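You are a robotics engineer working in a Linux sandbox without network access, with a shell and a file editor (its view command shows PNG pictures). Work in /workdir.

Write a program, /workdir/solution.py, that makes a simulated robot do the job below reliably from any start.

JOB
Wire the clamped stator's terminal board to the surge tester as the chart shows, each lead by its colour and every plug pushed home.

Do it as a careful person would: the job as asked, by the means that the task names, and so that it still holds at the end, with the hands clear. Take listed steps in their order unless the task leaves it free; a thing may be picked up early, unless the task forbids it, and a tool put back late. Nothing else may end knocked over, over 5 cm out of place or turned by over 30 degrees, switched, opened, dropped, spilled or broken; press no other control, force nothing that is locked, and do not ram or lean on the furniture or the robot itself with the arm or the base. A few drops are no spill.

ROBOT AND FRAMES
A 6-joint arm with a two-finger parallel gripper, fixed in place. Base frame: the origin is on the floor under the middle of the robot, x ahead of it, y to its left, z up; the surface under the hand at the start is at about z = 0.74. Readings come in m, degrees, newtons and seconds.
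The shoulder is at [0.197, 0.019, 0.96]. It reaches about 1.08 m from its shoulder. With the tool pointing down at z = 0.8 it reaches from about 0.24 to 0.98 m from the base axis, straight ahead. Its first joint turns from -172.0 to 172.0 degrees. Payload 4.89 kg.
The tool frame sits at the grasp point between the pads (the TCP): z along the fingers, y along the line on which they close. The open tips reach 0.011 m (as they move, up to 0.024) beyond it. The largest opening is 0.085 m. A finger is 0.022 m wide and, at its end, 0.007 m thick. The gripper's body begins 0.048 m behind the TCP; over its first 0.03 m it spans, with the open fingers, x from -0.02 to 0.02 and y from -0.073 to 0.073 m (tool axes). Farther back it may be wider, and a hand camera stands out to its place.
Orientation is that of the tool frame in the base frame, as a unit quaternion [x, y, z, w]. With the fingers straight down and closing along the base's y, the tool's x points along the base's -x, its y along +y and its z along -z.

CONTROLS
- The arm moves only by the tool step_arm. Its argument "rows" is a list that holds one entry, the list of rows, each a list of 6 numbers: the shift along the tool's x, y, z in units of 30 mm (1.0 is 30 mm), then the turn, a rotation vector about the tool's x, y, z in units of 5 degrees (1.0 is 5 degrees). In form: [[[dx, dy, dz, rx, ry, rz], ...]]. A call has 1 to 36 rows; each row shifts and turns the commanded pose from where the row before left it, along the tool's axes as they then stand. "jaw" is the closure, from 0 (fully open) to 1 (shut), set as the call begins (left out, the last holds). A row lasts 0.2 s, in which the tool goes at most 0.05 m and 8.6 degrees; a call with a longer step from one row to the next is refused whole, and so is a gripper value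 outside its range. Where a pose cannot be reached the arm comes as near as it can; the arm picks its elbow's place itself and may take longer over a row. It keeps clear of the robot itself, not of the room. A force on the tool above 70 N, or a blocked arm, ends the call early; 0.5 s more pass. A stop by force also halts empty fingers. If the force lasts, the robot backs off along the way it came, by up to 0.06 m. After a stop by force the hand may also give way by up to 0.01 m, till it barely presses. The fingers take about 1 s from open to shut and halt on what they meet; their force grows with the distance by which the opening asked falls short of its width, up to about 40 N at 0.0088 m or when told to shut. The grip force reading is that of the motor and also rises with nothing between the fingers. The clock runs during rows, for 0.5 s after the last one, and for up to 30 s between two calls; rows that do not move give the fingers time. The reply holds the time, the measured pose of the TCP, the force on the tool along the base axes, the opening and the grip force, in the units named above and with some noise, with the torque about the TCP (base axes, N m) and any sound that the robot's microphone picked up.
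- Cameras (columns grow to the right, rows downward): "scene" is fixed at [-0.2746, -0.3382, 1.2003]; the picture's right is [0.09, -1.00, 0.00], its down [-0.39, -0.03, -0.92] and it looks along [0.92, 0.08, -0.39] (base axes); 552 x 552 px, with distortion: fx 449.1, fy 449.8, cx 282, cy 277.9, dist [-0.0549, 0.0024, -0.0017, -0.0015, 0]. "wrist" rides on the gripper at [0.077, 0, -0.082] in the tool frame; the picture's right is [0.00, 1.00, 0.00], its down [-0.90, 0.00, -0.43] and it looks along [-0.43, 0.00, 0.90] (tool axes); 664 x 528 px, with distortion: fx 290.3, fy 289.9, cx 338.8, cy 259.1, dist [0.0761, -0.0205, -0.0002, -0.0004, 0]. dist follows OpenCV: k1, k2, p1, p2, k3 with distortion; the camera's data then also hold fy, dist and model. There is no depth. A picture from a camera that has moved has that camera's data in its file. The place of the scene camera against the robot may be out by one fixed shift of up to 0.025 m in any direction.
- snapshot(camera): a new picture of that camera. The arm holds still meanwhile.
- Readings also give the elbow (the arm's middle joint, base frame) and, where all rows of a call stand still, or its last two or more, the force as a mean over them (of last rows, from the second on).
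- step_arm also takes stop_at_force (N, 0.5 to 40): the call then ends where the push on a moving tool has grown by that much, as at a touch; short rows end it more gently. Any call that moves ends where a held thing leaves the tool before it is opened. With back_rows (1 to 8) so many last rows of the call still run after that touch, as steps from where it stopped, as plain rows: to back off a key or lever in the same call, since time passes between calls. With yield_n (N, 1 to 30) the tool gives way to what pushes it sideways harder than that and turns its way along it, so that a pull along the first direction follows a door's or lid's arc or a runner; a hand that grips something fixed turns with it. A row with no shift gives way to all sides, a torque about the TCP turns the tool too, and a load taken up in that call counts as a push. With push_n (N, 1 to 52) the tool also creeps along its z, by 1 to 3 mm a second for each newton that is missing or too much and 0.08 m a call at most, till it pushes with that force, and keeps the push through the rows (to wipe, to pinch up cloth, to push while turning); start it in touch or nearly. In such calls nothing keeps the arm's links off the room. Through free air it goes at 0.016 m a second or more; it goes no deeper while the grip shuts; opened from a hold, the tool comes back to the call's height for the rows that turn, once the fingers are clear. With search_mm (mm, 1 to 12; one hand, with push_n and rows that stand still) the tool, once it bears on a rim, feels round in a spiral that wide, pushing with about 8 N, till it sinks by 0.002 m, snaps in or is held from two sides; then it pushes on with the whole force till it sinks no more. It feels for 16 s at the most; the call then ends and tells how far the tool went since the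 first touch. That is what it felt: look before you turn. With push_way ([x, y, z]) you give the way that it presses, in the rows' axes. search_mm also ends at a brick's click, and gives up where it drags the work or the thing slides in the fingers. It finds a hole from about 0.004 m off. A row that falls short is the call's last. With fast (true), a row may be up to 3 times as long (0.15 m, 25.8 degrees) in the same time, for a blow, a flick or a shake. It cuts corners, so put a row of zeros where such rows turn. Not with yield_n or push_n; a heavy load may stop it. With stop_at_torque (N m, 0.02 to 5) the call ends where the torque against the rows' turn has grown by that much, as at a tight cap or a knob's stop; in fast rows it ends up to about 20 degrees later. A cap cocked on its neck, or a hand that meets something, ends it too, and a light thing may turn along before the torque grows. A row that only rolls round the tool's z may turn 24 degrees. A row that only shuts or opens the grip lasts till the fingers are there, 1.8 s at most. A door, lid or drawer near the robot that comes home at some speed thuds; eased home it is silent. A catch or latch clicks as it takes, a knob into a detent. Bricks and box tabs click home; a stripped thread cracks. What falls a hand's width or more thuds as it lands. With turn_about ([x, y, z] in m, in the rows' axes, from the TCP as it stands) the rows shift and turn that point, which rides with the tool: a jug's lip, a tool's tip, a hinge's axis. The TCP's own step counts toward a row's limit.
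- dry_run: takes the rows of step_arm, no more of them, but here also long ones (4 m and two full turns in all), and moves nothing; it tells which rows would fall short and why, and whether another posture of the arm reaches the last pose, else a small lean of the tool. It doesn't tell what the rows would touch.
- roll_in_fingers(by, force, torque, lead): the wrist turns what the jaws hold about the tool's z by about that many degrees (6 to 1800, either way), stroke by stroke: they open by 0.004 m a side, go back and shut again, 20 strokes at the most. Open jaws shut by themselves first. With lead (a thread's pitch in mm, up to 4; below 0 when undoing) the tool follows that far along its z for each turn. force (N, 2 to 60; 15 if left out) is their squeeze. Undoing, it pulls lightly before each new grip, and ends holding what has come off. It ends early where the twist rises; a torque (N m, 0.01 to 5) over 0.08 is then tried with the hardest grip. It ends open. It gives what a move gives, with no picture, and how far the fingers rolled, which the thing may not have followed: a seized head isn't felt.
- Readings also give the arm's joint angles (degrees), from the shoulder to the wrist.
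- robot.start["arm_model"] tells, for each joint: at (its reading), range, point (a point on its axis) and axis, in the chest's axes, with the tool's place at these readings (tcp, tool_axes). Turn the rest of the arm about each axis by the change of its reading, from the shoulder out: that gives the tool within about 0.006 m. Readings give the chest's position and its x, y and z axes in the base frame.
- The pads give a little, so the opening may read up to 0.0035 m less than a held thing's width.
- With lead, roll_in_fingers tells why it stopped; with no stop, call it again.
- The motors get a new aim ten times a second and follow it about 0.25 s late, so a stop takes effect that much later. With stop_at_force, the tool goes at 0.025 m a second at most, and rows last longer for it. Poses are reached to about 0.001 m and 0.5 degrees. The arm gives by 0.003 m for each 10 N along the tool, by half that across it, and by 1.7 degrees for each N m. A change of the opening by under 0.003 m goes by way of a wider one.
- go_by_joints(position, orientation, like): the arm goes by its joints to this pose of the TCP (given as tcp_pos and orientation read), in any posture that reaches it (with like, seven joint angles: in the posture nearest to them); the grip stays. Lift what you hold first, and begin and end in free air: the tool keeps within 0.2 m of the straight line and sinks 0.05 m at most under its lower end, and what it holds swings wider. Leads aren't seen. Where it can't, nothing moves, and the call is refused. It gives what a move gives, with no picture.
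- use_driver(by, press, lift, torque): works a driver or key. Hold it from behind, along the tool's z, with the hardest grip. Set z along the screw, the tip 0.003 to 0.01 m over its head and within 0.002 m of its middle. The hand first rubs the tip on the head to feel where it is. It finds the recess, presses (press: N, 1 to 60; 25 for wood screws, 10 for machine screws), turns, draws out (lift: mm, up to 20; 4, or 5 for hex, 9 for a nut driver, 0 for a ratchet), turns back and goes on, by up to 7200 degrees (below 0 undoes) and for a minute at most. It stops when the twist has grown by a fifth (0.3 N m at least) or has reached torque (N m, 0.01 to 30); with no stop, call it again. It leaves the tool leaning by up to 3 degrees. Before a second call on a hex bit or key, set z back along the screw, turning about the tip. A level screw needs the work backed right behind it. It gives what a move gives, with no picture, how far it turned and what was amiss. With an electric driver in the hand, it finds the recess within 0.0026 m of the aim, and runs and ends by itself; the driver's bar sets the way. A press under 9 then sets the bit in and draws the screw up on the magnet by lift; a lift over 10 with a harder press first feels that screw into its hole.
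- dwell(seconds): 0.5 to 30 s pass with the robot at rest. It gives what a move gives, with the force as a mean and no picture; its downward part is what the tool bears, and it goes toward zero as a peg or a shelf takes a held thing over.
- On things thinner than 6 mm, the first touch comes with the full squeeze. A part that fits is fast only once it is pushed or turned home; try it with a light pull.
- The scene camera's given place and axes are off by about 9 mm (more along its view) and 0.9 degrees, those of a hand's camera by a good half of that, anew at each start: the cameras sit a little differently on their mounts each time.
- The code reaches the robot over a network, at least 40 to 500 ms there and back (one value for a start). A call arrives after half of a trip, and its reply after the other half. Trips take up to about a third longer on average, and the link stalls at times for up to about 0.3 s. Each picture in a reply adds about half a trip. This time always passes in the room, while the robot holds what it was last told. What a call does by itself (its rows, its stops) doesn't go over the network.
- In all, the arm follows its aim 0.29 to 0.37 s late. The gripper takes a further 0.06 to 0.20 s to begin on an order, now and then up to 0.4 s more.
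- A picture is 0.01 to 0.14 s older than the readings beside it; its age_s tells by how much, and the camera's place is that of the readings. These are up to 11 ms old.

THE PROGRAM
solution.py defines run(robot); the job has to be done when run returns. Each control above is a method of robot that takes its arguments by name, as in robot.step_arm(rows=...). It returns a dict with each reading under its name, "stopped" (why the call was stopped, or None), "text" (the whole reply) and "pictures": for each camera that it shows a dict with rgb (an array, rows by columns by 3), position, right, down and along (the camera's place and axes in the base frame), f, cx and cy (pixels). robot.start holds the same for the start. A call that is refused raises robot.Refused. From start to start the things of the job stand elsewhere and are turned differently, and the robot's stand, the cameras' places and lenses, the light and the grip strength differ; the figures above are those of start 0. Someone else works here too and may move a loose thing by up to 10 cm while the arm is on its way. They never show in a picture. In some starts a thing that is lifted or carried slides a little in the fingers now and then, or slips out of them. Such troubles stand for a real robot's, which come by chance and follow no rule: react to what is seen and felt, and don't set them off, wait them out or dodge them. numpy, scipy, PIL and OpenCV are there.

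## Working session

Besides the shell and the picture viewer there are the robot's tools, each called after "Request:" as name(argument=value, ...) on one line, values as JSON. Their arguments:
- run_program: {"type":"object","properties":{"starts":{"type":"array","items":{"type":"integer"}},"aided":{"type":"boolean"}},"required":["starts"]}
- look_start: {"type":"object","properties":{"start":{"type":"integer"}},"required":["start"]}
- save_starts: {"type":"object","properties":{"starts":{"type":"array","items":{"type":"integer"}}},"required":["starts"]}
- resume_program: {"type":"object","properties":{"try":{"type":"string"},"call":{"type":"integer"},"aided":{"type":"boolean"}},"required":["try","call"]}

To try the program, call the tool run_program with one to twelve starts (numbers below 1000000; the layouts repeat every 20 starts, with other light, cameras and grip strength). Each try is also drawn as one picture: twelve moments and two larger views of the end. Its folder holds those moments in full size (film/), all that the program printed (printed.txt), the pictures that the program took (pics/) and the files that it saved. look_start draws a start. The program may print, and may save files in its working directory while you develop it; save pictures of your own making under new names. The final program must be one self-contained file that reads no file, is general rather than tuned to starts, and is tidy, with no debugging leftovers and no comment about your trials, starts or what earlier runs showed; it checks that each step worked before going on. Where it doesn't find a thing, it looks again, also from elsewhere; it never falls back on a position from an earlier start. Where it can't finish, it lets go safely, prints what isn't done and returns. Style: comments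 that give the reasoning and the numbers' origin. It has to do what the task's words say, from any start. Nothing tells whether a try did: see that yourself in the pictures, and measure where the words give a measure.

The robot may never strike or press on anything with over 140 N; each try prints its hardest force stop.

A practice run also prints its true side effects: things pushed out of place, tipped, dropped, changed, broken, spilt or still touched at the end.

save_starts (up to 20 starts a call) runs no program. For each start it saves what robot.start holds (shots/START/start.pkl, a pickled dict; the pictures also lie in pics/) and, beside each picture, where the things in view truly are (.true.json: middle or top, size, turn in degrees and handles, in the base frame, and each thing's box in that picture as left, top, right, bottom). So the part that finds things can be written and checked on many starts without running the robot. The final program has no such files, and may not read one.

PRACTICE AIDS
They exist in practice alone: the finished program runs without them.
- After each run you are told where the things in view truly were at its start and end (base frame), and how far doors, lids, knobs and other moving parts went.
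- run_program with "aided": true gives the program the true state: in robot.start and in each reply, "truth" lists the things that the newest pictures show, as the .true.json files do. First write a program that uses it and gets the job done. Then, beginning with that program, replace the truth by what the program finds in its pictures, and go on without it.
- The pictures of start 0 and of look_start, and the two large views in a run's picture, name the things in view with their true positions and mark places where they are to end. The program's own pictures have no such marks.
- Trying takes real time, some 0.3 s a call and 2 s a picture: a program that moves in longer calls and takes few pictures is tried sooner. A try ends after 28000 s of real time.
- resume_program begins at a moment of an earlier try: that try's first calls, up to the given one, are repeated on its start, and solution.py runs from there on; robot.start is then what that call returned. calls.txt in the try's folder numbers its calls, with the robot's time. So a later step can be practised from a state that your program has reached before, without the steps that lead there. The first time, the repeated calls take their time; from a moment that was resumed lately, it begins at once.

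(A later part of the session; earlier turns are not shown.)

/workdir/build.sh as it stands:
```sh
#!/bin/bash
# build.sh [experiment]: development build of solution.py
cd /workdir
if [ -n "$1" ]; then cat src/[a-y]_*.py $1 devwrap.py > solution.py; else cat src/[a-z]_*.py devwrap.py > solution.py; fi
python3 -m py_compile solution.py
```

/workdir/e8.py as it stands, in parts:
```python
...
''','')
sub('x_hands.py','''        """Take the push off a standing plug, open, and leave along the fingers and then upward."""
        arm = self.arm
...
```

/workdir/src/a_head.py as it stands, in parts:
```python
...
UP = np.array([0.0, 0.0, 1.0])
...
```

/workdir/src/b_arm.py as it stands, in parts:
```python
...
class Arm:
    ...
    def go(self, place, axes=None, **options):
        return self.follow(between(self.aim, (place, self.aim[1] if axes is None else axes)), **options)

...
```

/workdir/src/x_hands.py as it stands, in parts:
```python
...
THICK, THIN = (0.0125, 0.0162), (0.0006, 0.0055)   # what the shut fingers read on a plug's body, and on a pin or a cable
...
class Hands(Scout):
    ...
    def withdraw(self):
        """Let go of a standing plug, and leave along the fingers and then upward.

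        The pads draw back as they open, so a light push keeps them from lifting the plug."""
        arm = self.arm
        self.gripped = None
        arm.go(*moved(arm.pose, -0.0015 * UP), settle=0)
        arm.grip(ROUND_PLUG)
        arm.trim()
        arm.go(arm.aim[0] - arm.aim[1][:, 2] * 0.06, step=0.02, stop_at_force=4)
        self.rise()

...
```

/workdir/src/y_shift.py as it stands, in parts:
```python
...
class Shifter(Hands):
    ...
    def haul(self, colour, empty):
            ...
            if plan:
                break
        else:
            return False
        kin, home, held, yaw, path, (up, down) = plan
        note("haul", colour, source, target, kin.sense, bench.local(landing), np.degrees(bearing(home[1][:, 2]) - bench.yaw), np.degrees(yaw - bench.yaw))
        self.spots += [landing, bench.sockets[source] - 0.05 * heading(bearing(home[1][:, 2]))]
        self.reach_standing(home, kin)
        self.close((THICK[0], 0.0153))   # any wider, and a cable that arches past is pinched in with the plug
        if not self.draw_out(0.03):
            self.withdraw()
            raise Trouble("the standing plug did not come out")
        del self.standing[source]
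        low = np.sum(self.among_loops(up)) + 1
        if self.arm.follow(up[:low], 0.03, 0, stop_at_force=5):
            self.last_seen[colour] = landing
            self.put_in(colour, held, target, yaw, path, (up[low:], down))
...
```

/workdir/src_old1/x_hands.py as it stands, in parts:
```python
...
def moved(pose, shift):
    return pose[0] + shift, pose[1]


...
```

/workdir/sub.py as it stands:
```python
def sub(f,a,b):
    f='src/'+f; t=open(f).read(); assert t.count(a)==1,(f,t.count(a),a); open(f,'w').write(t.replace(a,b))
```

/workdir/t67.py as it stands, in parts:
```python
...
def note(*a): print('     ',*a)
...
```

Request:
run_program(starts=[236,232,130,239], aided=true)

```text
start 236: the program ran to its end; ended at 1455 s after 459 calls; force stops 0; side effects: none; picture: runs/032_start236/film.png
truly, at the start (base frame, m): red test lead middle [0.688, -0.219, 0.743]; red plug middle [0.807, -0.291, 0.747], turned -129.0 degrees; red plug middle [0.784, -0.321, 0.747], turned -129.0 degrees; yellow test lead middle [0.183, -0.534, 0.743]; yellow plug middle [0.299, -0.615, 0.748], turned -118.0 degrees; blue test lead middle [0.629, -0.264, 0.743]; blue plug middle [0.736, -0.354, 0.747], turned -138.0 degrees; blue plug middle [0.708, -0.38, 0.747], turned -138.0 degrees; black test lead middle [0.278, -0.688, 0.743]; black plug middle [0.332, -0.818, 0.747], turned -165.0 degrees; black plug middle [0.295, -0.828, 0.747], turned -165.0 degrees; white test lead middle [0.699, -0.025, 0.743]; white plug middle [0.809, -0.113, 0.747], turned -136.0 degrees; white plug middle [0.781, -0.139, 0.747], turned -136.0 degrees; green test lead middle [0.257, -0.606, 0.745]
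truly, at the end (base frame, m): red test lead middle [0.421, -0.336, 0.815]; red plug middle [0.422, -0.449, 0.793], turned 62.0 degrees; red plug middle [0.517, -0.281, 0.793], turned 1.0 degrees; yellow test lead middle [0.375, -0.369, 0.794]; yellow plug middle [0.391, -0.48, 0.793], turned 1.0 degrees; yellow plug middle [0.486, -0.312, 0.793], turned -13.0 degrees; blue test lead middle [0.358, -0.371, 0.795]; blue plug middle [0.455, -0.343, 0.793], turned 173.0 degrees; blue plug middle [0.36, -0.511, 0.793], turned -151.0 degrees; black test lead middle [0.442, -0.338, 0.821]; black plug middle [0.385, -0.413, 0.793], turned 0.0 degrees; black plug middle [0.523, -0.349, 0.793], turned -105.0 degrees; white test lead middle [0.488, -0.459, 0.842]; white plug middle [0.355, -0.444, 0.793], turned 104.0 degrees; white plug middle [0.491, -0.38, 0.793], turned 60.0 degrees; green test lead middle [0.416, -0.365, 0.799]
Trying again: the plug gave way in the fingers instead of going in

start 232: the program ran to its end; ended at 1236 s after 404 calls; force stops 0; side effects: none; picture: runs/032_start232/film.png
truly, at the start (base frame, m): red test lead middle [0.716, 0.126, 0.743]; red plug middle [0.831, 0.045, 0.747], turned -133.0 degrees; red plug middle [0.805, 0.017, 0.748], turned -132.0 degrees; yellow test lead middle [0.311, -0.312, 0.745]; yellow plug middle [0.44, -0.368, 0.747], turned -120.0 degrees; yellow plug middle [0.42, -0.4, 0.747], turned -119.0 degrees; blue test lead middle [0.805, -0.01, 0.743]; blue plug middle [0.878, -0.13, 0.747], turned -157.0 degrees; blue plug middle [0.843, -0.145, 0.747], turned -157.0 degrees; black test lead middle [0.167, -0.476, 0.743]; black plug middle [0.307, -0.485, 0.747], turned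 -102.0 degrees; black plug middle [0.299, -0.523, 0.747], turned -102.0 degrees; white test lead middle [0.846, 0.055, 0.743]; white plug middle [0.953, -0.001, 0.747], turned -97.0 degrees; white plug middle [0.949, -0.039, 0.747], turned -97.0 degrees; green test lead middle [0.322, -0.335, 0.743]
truly, at the end (base frame, m): red test lead middle [0.689, -0.163, 0.827]; red plug middle [0.564, -0.237, 0.793], turned 123.0 degrees; red plug middle [0.658, -0.068, 0.793], turned 95.0 degrees; yellow test lead middle [0.518, -0.173, 0.802]; yellow plug middle [0.532, -0.268, 0.793], turned 21.0 degrees; yellow plug middle [0.627, -0.1, 0.793], turned -7.0 degrees; blue test lead middle [0.622, -0.24, 0.84]; blue plug middle [0.501, -0.299, 0.793], turned 149.0 degrees; blue plug middle [0.596, -0.131, 0.793], turned 92.0 degrees; black test lead middle [0.557, -0.124, 0.849]; black plug middle [0.664, -0.137, 0.794], turned 114.0 degrees; black plug middle [0.527, -0.2, 0.793], turned -11.0 degrees; white test lead middle [0.549, -0.15, 0.803]; white plug middle [0.496, -0.231, 0.793], turned -97.0 degrees; white plug middle [0.633, -0.168, 0.793], turned 116.0 degrees; green test lead middle [0.56, -0.152, 0.809]
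Trying again: the fingers closed to 15.4 mm, not on what they were meant for alone

start 130: the program ran to its end; ended at 1473 s after 461 calls; force stops 0; side effects: none; picture: runs/032_start130/film.png
truly, at the start (base frame, m): red test lead middle [0.81, -0.014, 0.743]; red plug middle [0.927, -0.068, 0.747], turned -102.0 degrees; red plug middle [0.918, -0.105, 0.747], turned -102.0 degrees; yellow test lead middle [0.311, -0.316, 0.743]; yellow plug middle [0.44, -0.371, 0.747], turned -121.0 degrees; yellow plug middle [0.42, -0.404, 0.747], turned -121.0 degrees; blue test lead middle [0.603, 0.104, 0.743]; blue plug middle [0.723, 0.032, 0.747], turned -129.0 degrees; blue plug middle [0.699, 0.002, 0.747], turned -129.0 degrees; black test lead middle [0.249, -0.548, 0.743]; black plug middle [0.389, -0.565, 0.747], turned -105.0 degrees; black plug middle [0.379, -0.602, 0.747], turned -105.0 degrees; white test lead middle [0.871, 0.127, 0.743]; white plug middle [0.974, 0.031, 0.747], turned -140.0 degrees; white plug middle [0.945, 0.007, 0.747], turned -140.0 degrees; green test lead middle [0.335, -0.405, 0.743]
truly, at the end (base frame, m): red test lead middle [0.652, -0.14, 0.834]; red plug middle [0.528, -0.202, 0.793], turned 104.0 degrees; red plug middle [0.623, -0.033, 0.793], turned 92.0 degrees; yellow test lead middle [0.485, -0.138, 0.804]; yellow plug middle [0.497, -0.233, 0.793], turned 31.0 degrees; yellow plug middle [0.592, -0.064, 0.793], turned -1.0 degrees; blue test lead middle [0.469, -0.151, 0.796]; blue plug middle [0.561, -0.096, 0.793], turned 94.0 degrees; blue plug middle [0.466, -0.264, 0.793], turned -6.0 degrees; black test lead middle [0.57, -0.214, 0.847]; black plug middle [0.491, -0.165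, 0.793], turned -1.0 degrees; black plug middle [0.628, -0.101, 0.793], turned -112.0 degrees; white test lead middle [0.516, -0.097, 0.793]; white plug middle [0.46, -0.196, 0.793], turned 133.0 degrees; white plug middle [0.597, -0.133, 0.793], turned 111.0 degrees; green test lead middle [0.526, -0.125, 0.817]

start 239: the program ran to its end; ended at 1352 s after 502 calls; force stops 0; side effects: none; picture: runs/032_start239/film.png
truly, at the start (base frame, m): red test lead middle [0.975, -0.016, 0.743]; red plug middle [1.048, -0.135, 0.747], turned -156.0 degrees; red plug middle [1.013, -0.151, 0.747], turned -156.0 degrees; yellow test lead middle [0.513, -0.332, 0.743]; yellow plug middle [0.593, -0.449, 0.747], turned -172.0 degrees; yellow plug middle [0.555, -0.454, 0.747], turned -172.0 degrees; blue test lead middle [0.71, 0.075, 0.743]; blue plug middle [0.839, 0.02, 0.747], turned -121.0 degrees; blue plug middle [0.819, -0.013, 0.747], turned -121.0 degrees; black test lead middle [0.287, -0.341, 0.743]; black plug middle [0.384, -0.443, 0.747], turned -144.0 degrees; black plug middle [0.353, -0.466, 0.747], turned -144.0 degrees; white test lead middle [1.055, 0.14, 0.743]; white plug middle [1.104, 0.009, 0.747], turned -167.0 degrees; white plug middle [1.066, 0.001, 0.747], turned -167.0 degrees; green test lead middle [0.408, -0.431, 0.743]
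truly, at the end (base frame, m): red test lead middle [0.754, -0.167, 0.831]; red plug middle [0.634, -0.237, 0.793], turned -128.0 degrees; red plug middle [0.729, -0.068, 0.793], turned 93.0 degrees; yellow test lead middle [0.711, -0.224, 0.829]; yellow plug middle [0.603, -0.268, 0.793], turned 38.0 degrees; yellow plug middle [0.698, -0.099, 0.793], turned 19.0 degrees; blue test lead middle [0.575, -0.173, 0.798]; blue plug middle [0.572, -0.299, 0.793], turned 122.0 degrees; blue plug middle [0.667, -0.131, 0.793], turned 105.0 degrees; black test lead middle [0.674, -0.25, 0.849]; black plug middle [0.598, -0.2, 0.793], turned 2.0 degrees; black plug middle [0.735, -0.137, 0.794], turned -112.0 degrees; white test lead middle [0.619, -0.136, 0.793]; white plug middle [0.566, -0.231, 0.793], turned 139.0 degrees; white plug middle [0.704, -0.168, 0.793], turned 110.0 degrees; green test lead middle [0.636, -0.166, 0.817]
Trying again: the fingers closed to 2.5 mm, not on what they were meant for alone
Trying again: the fingers closed to 6.3 mm, not on what they were meant for alone
Trying again: the fingers closed to 15.3 mm, not on what they were meant for alone
```

```bash
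cd /workdir; for s in 236 232 130 239; do echo == $s; grep -E -A14 "INJECT haul" runs/032_start$s/notes.txt | grep -v -E "home\?|seen" | cut -c1-170; done
```

```text
== 236
[134 p30 t422.8] INJECT haul black 2
[134 p30 t422.8] == black 1 haul 0 0
[136 p31 t426.9] haul black 9 9 -1 [ 0.09   -0.33    0.0075] 0.0 0.0
[141 p31 t446.2] grip 0.0148 [-0.74 -0.83  0.21]
[142 p31 t449.3]   ~  ['heard: pop']
[143 p31 t453.1] INJECT stop 6
[148 p33 t459.3] held [0.005  0.     0.0374] [0.5299 0.     0.848 ] 1.1459 0.0 0.2
[151 p33 t466.3] in [0. 0. 0.] [ 0.461  -1.3723  5.9115] [ 2.69 -1.43  4.22]
[152 p33 t469.2]   ~  ['heard: snap']
[152 p33 t469.2] home [ 0.1     0.     -0.4885] [ 1.42 -2.27 13.97] 1
[153 p33 t470.7] flat 0.1 [ 0.16  0.15 -2.05]
--
[301 p63 t990.6] INJECT haul red 4
[301 p63 t990.6] == red 6 haul 0 0
[303 p64 t994.7] haul red 3 3 -1 [0.12   0.33   0.0075] -30.0 -30.0
[308 p64 t1013.7] grip 0.0149 [ 0.18 -0.21  0.23]
[309 p64 t1016.8]   ~  ['heard: pop']
[315 p66 t1059.0] held [0.005  0.     0.0374] [0.5299 0.     0.848 ] -1.7189 -0.0 0.5
[318 p66 t1068.1]   ~ stopped in row 5: the force on the tool changed by as much a []
[318 p66 t1068.1] in [0. 0. 0.] [ 1.0223  0.2497 15.5515] [0.4 0.6 0. ]
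[319 p66 t1071.1] in [-0.4832 -0.1287  0.    ] [-0.7777  0.6497  5.9515] [1.52 1.19 3.76]
[320 p66 t1074.0]   ~  ['heard: snap']
[320 p66 t1074.0] home [-0.3     0.1    -0.5485] [ 3.2   0.55 14.31] 1
[322 p66 t1077.0] flat 0.0 [ 3.95 -0.04  0.49]
--
[385 p82 t1257.7] INJECT haul white 5
[385 p82 t1257.7] == white 10 haul 0 0
[387 p83 t1261.8] haul white 2 2 -1 [0.09   0.3    0.0075] 0.0 0.0
[392 p83 t1280.9] grip 0.0149 [-0.36 -0.36  0.15]
[393 p83 t1284.0]   ~  ['heard: pop']
[394 p83 t1286.5] INJECT stop 6
[399 p85 t1291.5] held [0.005  0.     0.0374] [0.5299 0.     0.848 ] -4.5837 1.0 -0.1
[402 p85 t1298.5] in [0. 0. 0.] [-0.9324  0.9152  6.4515] [-1.7  -1.45  4.13]
[403 p85 t1301.4]   ~  ['heard: snap']
[403 p85 t1301.4] home [-0.4    -0.2     0.0515] [-0.67 -0.07 17.69] 1
[405 p85 t1304.4] flat 0.0 [-0.06 -0.19  0.12]
== 232
[127 p28 t392.1] INJECT haul white 2
[127 p28 t392.1] == white 10 haul 0 0
[129 p29 t396.4] haul white 2 2 -1 [0.09   0.33   0.0075] 80.0 0.0
[134 p29 t415.8] grip 0.015 [-0.8   1.24  0.69]
[135 p29 t418.9]   ~  ['heard: pop']
[136 p29 t422.6] INJECT stop 6
[141 p31 t428.8] held [0.005  0.     0.0374] [0.5299 0.     0.848 ] 0.0 1.4 0.3
[144 p31 t435.7] in [0. 0. 0.] [0.2728 0.3023 7.4791] [0.55 0.11 4.52]
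[145 p31 t438.7]   ~  ['heard: snap']
[145 p31 t438.7] home [-0.5    -0.1     0.9791] [ 0.79  1.23 16.15] 1
[146 p31 t440.2] flat 0.2 [-1.83  0.69 -1.37]
--
[260 p56 t799.4] INJECT haul green 4
[260 p56 t799.4] == green 0 haul 0 0
[262 p57 t803.3] haul green 11 11 -1 [ 0.09   -0.33    0.0075] 30.0 30.0
[267 p57 t821.2] grip 0.0147 [0.34 0.61 0.13]
[268 p57 t824.4]   ~  ['heard: pop']
[275 p59 t866.8] held [0.005  0.     0.0374] [0.5299 0.     0.848 ] 0.573 -0.4 -0.4
[278 p59 t876.7] in [0. 0. 0.] [-0.812   0.4839  5.9665] [0.25 0.69 4.06]
[279 p59 t879.6]   ~  ['heard: snap']
[279 p59 t879.6] home [-0.2     0.     -0.7335] [ 1.44  0.15 17.52] 1
[281 p59 t882.6] flat 0.1 [ 1.26  2.44 -2.47]
--
[346 p75 t1067.6] INJECT haul black 5
[346 p75 t1067.6] == black 1 haul 0 0
[348 p76 t1070.8] haul black 9 9 -1 [ 0.09   -0.33    0.0075] -30.0 -30.0
[353 p76 t1088.7] grip 0.0154 [-0.26  0.63  2.18]
[353 p76 t1088.7] trouble the fingers closed to 15.4 mm, not on what they were meant for alone
[360 p78 t1107.1] == black 1 connect 1 1
[360 p78 t1107.1] plan -1 35.0 -10.0 [-0.021  -0.3257  0.0075]
[363 p79 t1116.6] near 0.8788 [-0.2737  0.3027  0.4216] 0.0124
[366 p79 t1123.5] grip 0.0147 [-0.05  0.12 -0.16]
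[366 p79 t1123.5] lift False False
[371 p81 t1154.1] held [0.0053 0.     0.0374] [0.5756 0.     0.8178] -4.0107 -1.4 -0.1
[374 p81 t1163.2]   ~ stopped in row 6: the force on the tool changed by as much a []
[374 p81 t1163.2] in [0. 0. 0.] [ 0.8939 -0.7662 14.5497] [ 0.5 -0.6  1.2]
[375 p81 t1165.4]   ~ stopped in row 8: the force on the tool changed by as much a []
== 130
[133 p29 t454.1] INJECT haul white 2
[133 p29 t454.1] == white 10 haul 0 0
[135 p30 t457.8] haul white 2 2 -1 [0.12   0.3    0.0075] -10.0 0.0
[142 p30 t489.9] grip 0.0147 [1.79 0.84 0.42]
[143 p30 t493.2]   ~  ['heard: pop']
[144 p30 t497.1] INJECT stop 6
[149 p32 t503.8] held [0.005  0.     0.0374] [0.5299 0.     0.848 ] -1.7189 2.1 0.6
[152 p32 t511.2] in [0. 0. 0.] [ 0.7016 -0.1737  7.1029] [-0.67  4.64  3.  ]
[153 p32 t514.3]   ~  ['heard: snap']
[153 p32 t514.3] home [-0.1     0.4    -0.6971] [-0.45  5.17 13.64] 1
[154 p32 t516.0] flat 0.1 [ 0.74  0.32 -1.44]
--
[274 p59 t885.4] INJECT haul green 4
[274 p59 t885.4] == green 0 haul 0 0
[276 p60 t890.4] haul green 11 11 -1 [ 0.15   -0.33    0.0075] 40.0 40.0
[281 p60 t911.2] grip 0.0147 [ 0.07 -0.1  -0.03]
[282 p60 t914.5]   ~  ['heard: pop']
[288 p62 t958.2] held [0.0099 0.     0.0357] [0.7071 0.     0.7071] -2.2918 0.7 -0.1
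[291 p62 t967.7]   ~ stopped in row 5: the force on the tool changed by as much a []
[291 p62 t967.7] in [0. 0. 0.] [ 0.3306  0.1276 16.1419] [ 0.  -1.3  0. ]
[292 p62 t970.6]   ~ stopped in row 10: the force on the tool changed by as much  []
[292 p62 t970.6] in [-1.4937  0.1373 -0.    ] [-0.9694  0.3276  6.9419] [2.74 0.21 4.91]
[293 p62 t974.0]   ~  ['heard: snap']
[293 p62 t974.0] home [-0.4    -0.4     0.7419] [ 1.98  0.22 22.65] 1
[295 p62 t977.4] flat 0.1 [-0.14  0.34 -3.6 ]
--
[373 p79 t1211.7] INJECT haul black 5
[373 p79 t1211.7] == black 1 haul 0 0
[375 p80 t1215.8] haul black 9 9 -1 [ 0.15   -0.33    0.0075] -10.0 -10.0
[380 p80 t1237.2] grip 0.015 [-4.14  3.58  4.43]
[381 p80 t1240.5]   ~  ['heard: pop']
[382 p80 t1243.1]   ~ stopped in row 2: the force on the tool changed by as much a []
[382 p80 t1243.1] INJECT stop 6
[387 p82 t1248.4] held [0.0099 0.     0.0357] [0.7071 0.     0.7071] -4.0107 1.0 0.4
[390 p82 t1254.7]   ~ stopped in row 5: the force on the tool changed by as much a []
[390 p82 t1254.7] in [0. 0. 0.] [ 0.5102 -0.4311 16.1419] [0.4 0.2 0.1]
[391 p82 t1257.5]   ~ stopped in row 10: the force on the tool changed by as much  []
[391 p82 t1257.5] in [-0.57    0.8217 -0.    ] [-2.4898  3.2689  8.4419] [-2.3 -0.1 -1.6]
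[392 p82 t1261.0]   ~  ['heard: snap']
[392 p82 t1261.0] home [ 0.3     0.     -0.6581] [-2.02  0.63 12.98] 1
[393 p82 t1262.7] flat 0.2 [-2.42  1.47 -3.76]
== 239
[180 p38 t504.4] INJECT haul white 2
[180 p38 t504.4] == white 10 haul 0 0
[182 p39 t507.8] haul white 2 2 -1 [0.09   0.3    0.0075] 0.0 0.0
[189 p39 t538.7] grip 0.0151 [0.19 0.01 0.63]
[190 p39 t541.6]   ~  ['heard: pop']
[191 p39 t545.1] INJECT stop 6
[196 p41 t550.1] held [0.005  0.     0.0374] [0.5299 0.     0.848 ] -4.5837 0.7 0.0
[199 p41 t555.8] in [0. 0. 0.] [-0.335   0.2083  6.3672] [-0.49 -0.5   3.42]
[200 p41 t558.5]   ~  ['heard: snap']
[200 p41 t558.5] home [ 0.1     0.4    -0.7328] [-3.47 -0.31 11.86] 1
[201 p41 t560.2] home [ 0.      0.5    -0.9328] [-3.47  0.33 18.8 ] 1
[203 p41 t562.8] flat 0.1 [-0.65  3.06 -1.89]
--
[344 p72 t945.0] INJECT haul green 4
[344 p72 t945.0] == green 0 haul 0 0
[346 p73 t948.5] haul green 11 11 -1 [ 0.12   -0.33    0.0075] 30.0 30.0
[351 p73 t965.3] grip 0.0153 [0.38 1.49 0.26]
[351 p73 t965.3] trouble the fingers closed to 15.3 mm, not on what they were meant for alone
[358 p75 t982.7] == green 0 connect 1 1
[358 p75 t982.7] plan -1 30.0 -20.0 [-0.0218 -0.2929  0.0076]
[361 p76 t992.7] near 1.0 [-0.0456 -0.4378  0.3871] 0.0199
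[364 p76 t998.8] grip 0.0149 [-0.09  0.08  0.26]
[364 p76 t998.8] lift False False
[369 p78 t1028.0] held [ 0.0052 -0.      0.039 ] [ 0.4973 -0.      0.8676] -1.7189 -1.0 -0.1
[372 p78 t1034.2]   ~ stopped in row 6: the force on the tool changed by as much a []
[372 p78 t1034.2] in [0. 0. 0.] [-0.3582 -0.6566 13.8614] [-0.8  1.4  0.4]
[373 p78 t1037.1] in [ 0.0321  1.1176 -0.    ] [-0.6582  1.1434  6.6614] [-2.35 -0.4   3.03]
--
[404 p83 t1109.0] INJECT haul black 5
[404 p83 t1109.0] == black 1 haul 0 0
[406 p84 t1112.1] haul black 9 9 -1 [ 0.09   -0.33    0.0075] -30.0 -30.0
[411 p84 t1129.0] grip 0.0149 [ 0.97 -0.08  0.92]
[412 p84 t1131.9]   ~  ['heard: pop']
[413 p84 t1134.2] INJECT stop 6
[418 p86 t1137.8] held [0.005  0.     0.0374] [0.5299 0.     0.848 ] 1.1459 1.4 0.0
[421 p86 t1143.3]   ~ stopped in row 8: the force on the tool changed by as much a []
[421 p86 t1143.3] in [0. 0. 0.] [ 0.1893 -0.7806  9.9158] [-0.8 -0.3 -2.9]
[422 p86 t1146.6]   ~  ['heard: snap']
[422 p86 t1146.6] home [0.2    0.3    0.7158] [-2.86 -3.54 14.65] 1
[423 p86 t1147.8] flat 0.0 [-0.27 -2.73 -2.45]
```

```bash
cd /workdir && for s in 232 239; do echo == $s; grep -E -A16 "== black 1 " runs/032_start$s/notes.txt | cut -c1-190; done; cat lg.py
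```

```text
== 232
[346 p75 t1067.6] == black 1 haul 0 0
[348 p76 t1070.8] haul black 9 9 -1 [ 0.09   -0.33    0.0075] -30.0 -30.0
[353 p76 t1088.7] grip 0.0154 [-0.26  0.63  2.18]
[353 p76 t1088.7] trouble the fingers closed to 15.4 mm, not on what they were meant for alone
[358 p77 t1103.7] seen bla 1.00 1.0, []
[360 p78 t1107.1] == black 1 connect 1 1
[360 p78 t1107.1] plan -1 35.0 -10.0 [-0.021  -0.3257  0.0075]
[363 p79 t1116.6] near 0.8788 [-0.2737  0.3027  0.4216] 0.0124
[366 p79 t1123.5] grip 0.0147 [-0.05  0.12 -0.16]
[366 p79 t1123.5] lift False False
[371 p81 t1154.1] held [0.0053 0.     0.0374] [0.5756 0.     0.8178] -4.0107 -1.4 -0.1
[374 p81 t1163.2]   ~ stopped in row 6: the force on the tool changed by as much a []
[374 p81 t1163.2] in [0. 0. 0.] [ 0.8939 -0.7662 14.5497] [ 0.5 -0.6  1.2]
[375 p81 t1165.4]   ~ stopped in row 8: the force on the tool changed by as much a []
[375 p81 t1165.4] in [-0.5724  0.82   -0.    ] [ 0.0939 -0.1662 14.0497] [ 0.8 -0.3  1.2]
[376 p81 t1168.1]   ~ stopped in row 10: the force on the tool changed by as much  []
[376 p81 t1168.1] in [-0.8586  1.23   -0.    ] [-1.1061  1.8338  8.2497] [ 0.  -1.1 -1.1]
[377 p81 t1171.5] home [0.     0.4    2.0497] [-0.24 -0.66 18.7 ] 0
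[378 p81 t1173.4] home [ 0.1     0.3    -0.4503] [-0.24 -0.73 18.52] 0
[379 p81 t1175.3]   ~  ['heard: snap']
[379 p81 t1175.3] home [ 0.2     0.1    -1.7503] [-0.32 -0.73 21.  ] 1
[380 p81 t1176.8] flat 0.4 [ 0.79 -1.13 -0.49]
== 239
[404 p83 t1109.0] == black 1 haul 0 0
[406 p84 t1112.1] haul black 9 9 -1 [ 0.09   -0.33    0.0075] -30.0 -30.0
[411 p84 t1129.0] grip 0.0149 [ 0.97 -0.08  0.92]
[412 p84 t1131.9]   ~  ['heard: pop']
[413 p84 t1134.2] INJECT stop 6
[418 p86 t1137.8] held [0.005  0.     0.0374] [0.5299 0.     0.848 ] 1.1459 1.4 0.0
[421 p86 t1143.3]   ~ stopped in row 8: the force on the tool changed by as much a []
[421 p86 t1143.3] in [0. 0. 0.] [ 0.1893 -0.7806  9.9158] [-0.8 -0.3 -2.9]
[422 p86 t1146.6]   ~  ['heard: snap']
[422 p86 t1146.6] home [0.2    0.3    0.7158] [-2.86 -3.54 14.65] 1
[423 p86 t1147.8] flat 0.0 [-0.27 -2.73 -2.45]
[441 p92 t1193.2] home? 0 0.5606 0.4032
[441 p92 t1193.2] home? 1 0.0094 -0.0551
[441 p92 t1193.2] home? 2 0.5158 0.2174
[441 p92 t1193.2] home? 3 0.7519 0.4775
[441 p92 t1193.2] home? 4 0.6827 0.3298
[441 p92 t1193.2] home? 5 0.5605 0.1449
--
[445 p94 t1200.3] == black 1 connect 1 1
[445 p94 t1200.3] plan -1 40.0 -10.0 [-0.0341 -0.3733  0.0073]
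[447 p95 t1206.3] near 1.0 [-0.3622 -0.083   0.455 ] 0.0056
[450 p95 t1212.4] grip 0.0145 [0.04 0.17 0.07]
[450 p95 t1212.4] lift False False
[455 p97 t1242.7] held [0.0077 0.     0.0365] [0.6425 0.     0.7663] -1.1459 -0.4 -0.1
[458 p97 t1250.8]   ~ stopped in row 6: the force on the tool changed by as much a []
[458 p97 t1250.8] in [0. 0. 0.] [ 1.4791  0.9188 15.3558] [0.3 0.2 1.6]
[459 p97 t1252.9]   ~ stopped in row 7: the force on the tool changed by as much a []
[459 p97 t1252.9] in [-0.41   -0.2862  0.    ] [-1.0209 -1.5812 14.8558] [-0.4  1.   1.8]
[460 p97 t1255.0]   ~ stopped in row 8: the force on the tool changed by as much a []
[460 p97 t1255.0] in [-0.2862  0.41   -0.    ] [-0.6209  1.7188 14.3558] [-0.4 -0.7  2.3]
[461 p97 t1257.1]   ~ stopped in row 8: the force on the tool changed by as much a []
[461 p97 t1257.1] in [ 0.2862 -0.41    0.    ] [-0.2209  0.5188 13.1558] [-0.7 -0.3  2. ]
[462 p97 t1259.2]   ~ stopped in row 7: the force on the tool changed by as much a []
[462 p97 t1259.2] in [ 0.8587 -1.2299  0.    ] [ 0.8791 -0.5812 14.6558] [ 1.1 -0.1  0.8]
[463 p97 t1261.2]   ~ stopped in row 7: the force on the tool changed by as much a []
from dev import *
run,a,b_=sys.argv[1],int(sys.argv[2]),int(sys.argv[3])
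M,b=runsurvey('runs/'+run)
for l in open('runs/'+run+'/log.jsonl'):
    r=json.loads(l)
    if a<=r['call']<=b_:
        if r['name']=='snapshot': print(r['call'],'pic',r['pic']); continue
        R=Rot.from_quat(r['orientation']).as_matrix()
        print(r['call'],r['time_s'],r.get('nrows'),np.round(b.local(r['tcp_pos']),3),'z',np.round(b.frame@R[:,2],2),'F',np.round(b.frame@r['wrist_force'],1),'w',r['width'],{k:round(v,2) if isinstance(v,float) else v for k,v in r['kw'].items()},(r['stopped'] or '')[:40],r.get('heard',''))
```

```bash
cd /workdir && sed -i 's/self.close((THICK\[0\], 0.0153))/self.close((THICK[0], 0.0155))/' src/y_shift.py && for s in 232 239; do tail -32 runs/032_start$s/notes.txt | cut -c1-170; done; python3 - <<'EOF'
import json
for s in (232,239):
    L=[json.loads(l) for l in open(f'/workdir/runs/032_start{s}/log.jsonl')]
    for r in [r for r in L if r.get('truth')][-8:]:
        print(r['call'],[(t.get('middle')) for t in r['truth'] if 'black plug' in str(t)])
    print(r['truth'][:3])
EOF
```

```text
[374 p81 t1163.2]   ~ stopped in row 6: the force on the tool changed by as much a []
[374 p81 t1163.2] in [0. 0. 0.] [ 0.8939 -0.7662 14.5497] [ 0.5 -0.6  1.2]
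[375 p81 t1165.4]   ~ stopped in row 8: the force on the tool changed by as much a []
[375 p81 t1165.4] in [-0.5724  0.82   -0.    ] [ 0.0939 -0.1662 14.0497] [ 0.8 -0.3  1.2]
[376 p81 t1168.1]   ~ stopped in row 10: the force on the tool changed by as much  []
[376 p81 t1168.1] in [-0.8586  1.23   -0.    ] [-1.1061  1.8338  8.2497] [ 0.  -1.1 -1.1]
[377 p81 t1171.5] home [0.     0.4    2.0497] [-0.24 -0.66 18.7 ] 0
[378 p81 t1173.4] home [ 0.1     0.3    -0.4503] [-0.24 -0.73 18.52] 0
[379 p81 t1175.3]   ~  ['heard: snap']
[379 p81 t1175.3] home [ 0.2     0.1    -1.7503] [-0.32 -0.73 21.  ] 1
[380 p81 t1176.8] flat 0.4 [ 0.79 -1.13 -0.49]
[381 p81 t1179.3]   ~  ['heard: pop']
[381 p81 t1179.3] rake 0 [ 0.13 -0.09 -0.23]
[382 p81 t1184.7]   ~ stopped in row 15: the force on the tool changed by as much  []
[384 p81 t1189.5] in [0. 0. 0.] [ 0.3    -0.2     5.4497] [ 2.75 -0.18  2.86]
[385 p81 t1192.5]   ~  ['heard: snap']
[385 p81 t1192.5] home [ 0.     -0.3    -1.4503] [ 0.25 -0.28 13.16] 1
[387 p81 t1195.6] flat 0.0 [-2.28  0.28  0.44]
[403 p87 t1232.1] home? 0 0.6441 0.2492
[403 p87 t1232.1] home? 1 0.6006 0.237
[403 p87 t1232.1] home? 2 0.4191 0.2505
[403 p87 t1232.1] home? 3 0.7926 0.3396
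[403 p87 t1232.1] home? 4 0.7634 0.3433
[403 p87 t1232.1] home? 5 0.6264 0.327
[403 p87 t1232.1] home? 6 0.658 0.5274
[403 p87 t1232.1] home? 7 0.6754 0.5244
[403 p87 t1232.1] home? 8 0.5961 0.4875
[403 p87 t1232.1] home? 9 0.7249 0.2369
[403 p87 t1232.1] home? 10 0.212 0.1521
[403 p87 t1232.1] home? 11 0.5661 0.4624
[403 p87 t1232.1] doubted [] []
[404 p87 t1235.4] end
[465 p97 t1265.6] in [-1.6786  0.6575  0.    ] [-1.2209  0.4188  8.2558] [ 2.27 -0.16 10.16]
[466 p97 t1268.3] home [ 0.3    -0.2     1.1558] [ 1.63 -0.63 21.1 ] 0
[467 p97 t1271.0] rake 0 [ 0.16 -0.05 -0.52]
[468 p97 t1273.8]   ~ stopped in row 8: the force on the tool changed by as much a []
[470 p97 t1278.0]   ~ stopped in row 8: the force on the tool changed by as much a []
[470 p97 t1278.0] in [0. 0. 0.] [ 1.1    -0.4     7.9558] [ 0.3 -1.3 -2.4]
[471 p97 t1281.1] home [-0.7     0.1     2.7558] [ 2.63 -3.18 19.09] 0
[472 p97 t1282.7] home [-0.5     0.1     0.3558] [ 1.38 -3.52 18.53] 0
[473 p97 t1284.4]   ~  ['heard: snap']
[473 p97 t1284.4] home [-0.3     0.4    -1.0442] [ 0.74 -3.58 21.39] 1
[474 p97 t1285.7] flat 0.5 [ 0.99 -3.08 -0.65]
[475 p97 t1288.0]   ~  ['heard: pop']
[475 p97 t1288.0] rake 1 [-0.08 -0.06 -0.2 ]
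[478 p97 t1296.7] in [0. 0. 0.] [-0.6     0.4     8.2558] [-0.79  0.38  2.93]
[479 p97 t1299.3] home [ 0.5    -0.8     1.3558] [-1.01  2.   16.53] 0
[480 p97 t1301.0]   ~  ['heard: snap']
[480 p97 t1301.0] home [ 0.5    -0.6     0.0558] [-0.49  1.67 18.47] 1
[481 p97 t1302.3] flat 0.1 [ 1.56 -2.54 -0.5 ]
[501 p103 t1349.7] home? 0 0.5354 0.2439
[501 p103 t1349.7] home? 1 0.713 0.1235
[501 p103 t1349.7] home? 2 0.5346 0.1964
[501 p103 t1349.7] home? 3 0.7681 0.404
[501 p103 t1349.7] home? 4 0.6673 0.2954
[501 p103 t1349.7] home? 5 0.4678 0.0741
[501 p103 t1349.7] home? 6 0.7666 0.4379
[501 p103 t1349.7] home? 7 0.6073 0.4768
[501 p103 t1349.7] home? 8 0.6044 0.3368
[501 p103 t1349.7] home? 9 0.7137 0.3891
[501 p103 t1349.7] home? 10 0.4281 0.092
[501 p103 t1349.7] home? 11 0.6569 0.3333
[501 p103 t1349.7] doubted [] []
[502 p103 t1352.4] end
397 [None, None]
398 [None, None]
399 [None, None]
400 [None, None]
401 [None, None]
402 [None, None]
403 [None, None]
404 [None, None]
[{'name': 'red test lead', 'centre': [0.689, -0.163, 0.827], 'corners': [[0.67, -0.063, 0.836], [0.564, -0.237, 0.82], [0.751, -0.203, 0.839], [0.772, -0.179, 0.828]], 'top_z': 0.844}, {'name': 'red plug', 'centre': [0.564, -0.237, 0.793], 'size': [0.015, 0.015, 0.058], 'yaw': 123.0, 'tilt': 0, 'foot_top_z': [0.764, 0.822]}, {'name': 'red plug', 'centre': [0.658, -0.068, 0.793], 'size': [0.015, 0.015, 0.058], 'yaw': 95.0, 'tilt': 0, 'foot_top_z': [0.764, 0.822]}]
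495 [None, None]
496 [None, None]
497 [None, None]
498 [None, None]
499 [None, None]
500 [None, None]
501 [None, None]
502 [None, None]
[{'name': 'red test lead', 'centre': [0.754, -0.167, 0.831], 'corners': [[0.728, -0.068, 0.83], [0.634, -0.237, 0.82], [0.828, -0.209, 0.833], [0.775, -0.079, 0.818]], 'top_z': 0.846}, {'name': 'red plug', 'centre': [0.634, -0.237, 0.793], 'size': [0.015, 0.015, 0.058], 'yaw': -128.0, 'tilt': 0, 'foot_top_z': [0.764, 0.822]}, {'name': 'red plug', 'centre': [0.729, -0.068, 0.793], 'size': [0.015, 0.015, 0.058], 'yaw': 93.0, 'tilt': 1, 'foot_top_z': [0.764, 0.822]}]
```

```bash
cd /workdir && grep -n "0.0155" src/y_shift.py; python3 - <<'EOF'
import json
for s in (232,239,236,130):
    L=[json.loads(l) for l in open(f'/workdir/runs/032_start{s}/log.jsonl')]
    last=None
    for r in [r for r in L if r.get('truth')][-45:]:
        x=[(t['centre'],t['tilt'],t['foot_top_z']) for t in r['truth'] if t['name']=='black plug']
        if x!=last: print(s,r['call'],x)
        last=x
EOF
```

```text
248:        self.close((THICK[0], 0.0155))   # any wider, and a cable that arches past is pinched in with the plug
232 360 [([0.34, -0.387, 0.748], 90, [0.739, 0.756]), ([0.527, -0.2, 0.793], 1, [0.764, 0.822])]
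232 366 [([0.34, -0.387, 0.747], 90, [0.739, 0.756]), ([0.527, -0.2, 0.793], 1, [0.764, 0.822])]
232 367 [([0.439, -0.167, 0.928], 52, [0.902, 0.954]), ([0.527, -0.2, 0.793], 0, [0.764, 0.822])]
232 368 [([0.664, -0.137, 0.932], 1, [0.903, 0.961]), ([0.527, -0.2, 0.793], 0, [0.764, 0.822])]
232 370 [([0.649, -0.124, 0.917], 1, [0.888, 0.947]), ([0.527, -0.2, 0.793], 0, [0.764, 0.822])]
232 372 [([0.663, -0.137, 0.918], 1, [0.889, 0.947]), ([0.527, -0.2, 0.793], 0, [0.764, 0.822])]
232 373 [([0.663, -0.137, 0.818], 1, [0.788, 0.847]), ([0.527, -0.2, 0.793], 0, [0.764, 0.822])]
232 374 [([0.665, -0.138, 0.809], 1, [0.78, 0.838]), ([0.527, -0.2, 0.793], 0, [0.764, 0.822])]
232 375 [([0.664, -0.138, 0.809], 1, [0.78, 0.838]), ([0.527, -0.2, 0.793], 0, [0.764, 0.822])]
232 376 [([0.663, -0.136, 0.803], 1, [0.774, 0.832]), ([0.527, -0.2, 0.793], 0, [0.764, 0.822])]
232 377 [([0.663, -0.136, 0.797], 2, [0.768, 0.826]), ([0.527, -0.2, 0.793], 0, [0.764, 0.822])]
232 378 [([0.663, -0.136, 0.795], 2, [0.765, 0.824]), ([0.527, -0.2, 0.793], 0, [0.764, 0.822])]
232 379 [([0.663, -0.136, 0.793], 2, [0.764, 0.822]), ([0.527, -0.2, 0.793], 0, [0.764, 0.822])]
232 380 [([0.663, -0.136, 0.793], 1, [0.764, 0.823]), ([0.527, -0.2, 0.793], 0, [0.764, 0.822])]
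232 381 [([0.664, -0.136, 0.811], 2, [0.782, 0.84]), ([0.527, -0.2, 0.793], 0, [0.764, 0.822])]
232 382 [([0.657, -0.125, 0.809], 0, [0.78, 0.838]), ([0.527, -0.2, 0.793], 0, [0.764, 0.822])]
232 383 [([0.665, -0.136, 0.81], 1, [0.781, 0.839]), ([0.527, -0.2, 0.793], 0, [0.764, 0.822])]
232 384 [([0.663, -0.136, 0.801], 1, [0.771, 0.83]), ([0.527, -0.2, 0.793], 0, [0.764, 0.822])]
232 385 [([0.664, -0.136, 0.794], 1, [0.765, 0.823]), ([0.527, -0.2, 0.793], 0, [0.764, 0.822])]
232 388 [([0.664, -0.137, 0.794], 1, [0.765, 0.823]), ([0.527, -0.2, 0.793], 0, [0.764, 0.822])]
239 458 [([0.597, -0.2, 0.793], 0, [0.764, 0.822]), ([0.737, -0.136, 0.809], 1, [0.78, 0.839])]
239 459 [([0.597, -0.2, 0.793], 0, [0.764, 0.822]), ([0.734, -0.138, 0.809], 1, [0.78, 0.838])]
239 460 [([0.597, -0.2, 0.793], 0, [0.764, 0.822]), ([0.735, -0.135, 0.809], 1, [0.78, 0.838])]
239 461 [([0.597, -0.2, 0.793], 0, [0.764, 0.822]), ([0.735, -0.136, 0.807], 1, [0.778, 0.836])]
239 462 [([0.597, -0.2, 0.793], 0, [0.764, 0.822]), ([0.736, -0.138, 0.809], 1, [0.78, 0.838])]
239 463 [([0.597, -0.2, 0.793], 0, [0.764, 0.822]), ([0.737, -0.139, 0.809], 1, [0.78, 0.838])]
239 464 [([0.597, -0.2, 0.793], 0, [0.764, 0.822]), ([0.734, -0.137, 0.806], 1, [0.777, 0.836])]
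239 465 [([0.597, -0.2, 0.793], 0, [0.764, 0.822]), ([0.734, -0.137, 0.802], 1, [0.773, 0.832])]
239 466 [([0.597, -0.2, 0.793], 0, [0.764, 0.822]), ([0.734, -0.137, 0.796], 1, [0.766, 0.825])]
239 467 [([0.597, -0.2, 0.793], 0, [0.764, 0.822]), ([0.734, -0.137, 0.811], 0, [0.782, 0.84])]
239 468 [([0.598, -0.2, 0.793], 0, [0.764, 0.822]), ([0.742, -0.152, 0.809], 1, [0.78, 0.838])]
239 469 [([0.598, -0.2, 0.793], 0, [0.764, 0.822]), ([0.734, -0.138, 0.812], 1, [0.783, 0.841])]
239 470 [([0.598, -0.2, 0.793], 0, [0.764, 0.822]), ([0.735, -0.137, 0.802], 1, [0.773, 0.831])]
239 471 [([0.598, -0.2, 0.793], 0, [0.764, 0.822]), ([0.735, -0.137, 0.797], 1, [0.768, 0.826])]
239 472 [([0.598, -0.2, 0.793], 0, [0.764, 0.822]), ([0.735, -0.137, 0.795], 1, [0.766, 0.824])]
239 473 [([0.598, -0.2, 0.793], 0, [0.764, 0.822]), ([0.735, -0.137, 0.793], 1, [0.764, 0.822])]
239 475 [([0.598, -0.2, 0.793], 0, [0.764, 0.822]), ([0.734, -0.135, 0.812], 0, [0.783, 0.841])]
239 476 [([0.598, -0.2, 0.793], 0, [0.764, 0.822]), ([0.725, -0.126, 0.81], 0, [0.781, 0.839])]
239 477 [([0.598, -0.2, 0.793], 0, [0.764, 0.822]), ([0.734, -0.135, 0.812], 0, [0.783, 0.841])]
239 478 [([0.598, -0.2, 0.793], 0, [0.764, 0.822]), ([0.735, -0.137, 0.802], 0, [0.773, 0.831])]
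239 479 [([0.598, -0.2, 0.793], 0, [0.764, 0.822]), ([0.735, -0.137, 0.796], 1, [0.767, 0.825])]
239 480 [([0.598, -0.2, 0.793], 0, [0.764, 0.822]), ([0.735, -0.137, 0.794], 1, [0.765, 0.824])]
239 481 [([0.598, -0.2, 0.793], 0, [0.764, 0.822]), ([0.735, -0.137, 0.794], 2, [0.765, 0.824])]
239 483 [([0.598, -0.2, 0.793], 0, [0.764, 0.822]), ([0.735, -0.137, 0.794], 1, [0.765, 0.824])]
236 415 [([0.385, -0.413, 0.793], 1, [0.764, 0.822]), ([0.523, -0.349, 0.793], 0, [0.764, 0.822])]
130 417 [([0.492, -0.165, 0.793], 1, [0.764, 0.822]), ([0.312, -0.402, 0.748], 90, [0.737, 0.758])]
130 422 [([0.492, -0.165, 0.793], 1, [0.764, 0.822]), ([0.311, -0.401, 0.748], 90, [0.737, 0.758])]
130 423 [([0.492, -0.165, 0.793], 1, [0.764, 0.822]), ([0.312, -0.402, 0.747], 90, [0.737, 0.758])]
130 424 [([0.492, -0.165, 0.793], 1, [0.764, 0.822]), ([0.397, -0.138, 0.928], 50, [0.903, 0.953])]
130 425 [([0.492, -0.165, 0.793], 0, [0.764, 0.822]), ([0.629, -0.103, 0.934], 1, [0.905, 0.963])]
130 427 [([0.492, -0.165, 0.793], 0, [0.764, 0.822]), ([0.616, -0.089, 0.92], 1, [0.891, 0.949])]
130 429 [([0.492, -0.165, 0.793], 0, [0.764, 0.822]), ([0.627, -0.104, 0.918], 1, [0.889, 0.947])]
130 430 [([0.492, -0.165, 0.793], 0, [0.764, 0.822]), ([0.628, -0.102, 0.819], 1, [0.79, 0.848])]
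130 431 [([0.492, -0.165, 0.793], 0, [0.764, 0.822]), ([0.628, -0.101, 0.804], 1, [0.775, 0.833])]
130 432 [([0.492, -0.165, 0.793], 0, [0.764, 0.822]), ([0.628, -0.101, 0.8], 1, [0.771, 0.83])]
130 433 [([0.492, -0.165, 0.793], 0, [0.764, 0.822]), ([0.628, -0.101, 0.795], 1, [0.766, 0.824])]
130 434 [([0.492, -0.165, 0.793], 0, [0.764, 0.822]), ([0.628, -0.101, 0.811], 1, [0.782, 0.84])]
130 435 [([0.492, -0.165, 0.793], 0, [0.764, 0.822]), ([0.646, -0.101, 0.809], 1, [0.78, 0.838])]
130 436 [([0.492, -0.165, 0.793], 0, [0.764, 0.822]), ([0.628, -0.101, 0.811], 1, [0.782, 0.84])]
130 437 [([0.492, -0.165, 0.793], 0, [0.764, 0.822]), ([0.628, -0.101, 0.8], 1, [0.771, 0.829])]
130 438 [([0.491, -0.165, 0.793], 0, [0.764, 0.822]), ([0.628, -0.101, 0.793], 1, [0.764, 0.822])]
```

```bash
cd /workdir && cat > e9.py <<'EOF'
from sub import sub
sub('x_hands.py','''        """Let go of a standing plug, and leave along the fingers and then upward.

        The pads draw back as they open, so a light push keeps them from lifting the plug."""
        arm = self.arm
        self.gripped = None
        arm.go(*moved(arm.pose, -0.0015 * UP), settle=0)
''','''        """Give a standing plug a last full push, take that off, open, and leave along the fingers and then upward.

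        The snap comes up to 2 mm before the plug's face meets the panel; 7.5 mm make up for that and for the arm's give."""
        arm = self.arm
        self.gripped = None
        if THICK[0] < arm.width < THICK[1]:
            arm.go(*moved(arm.pose, -0.0075 * UP), step=0.003, settle=2)
        note("last", arm.force)
        arm.go(*arm.pose, settle=0)
''')
EOF
python3 e9.py && ./build.sh
```

```text
(no output)
```

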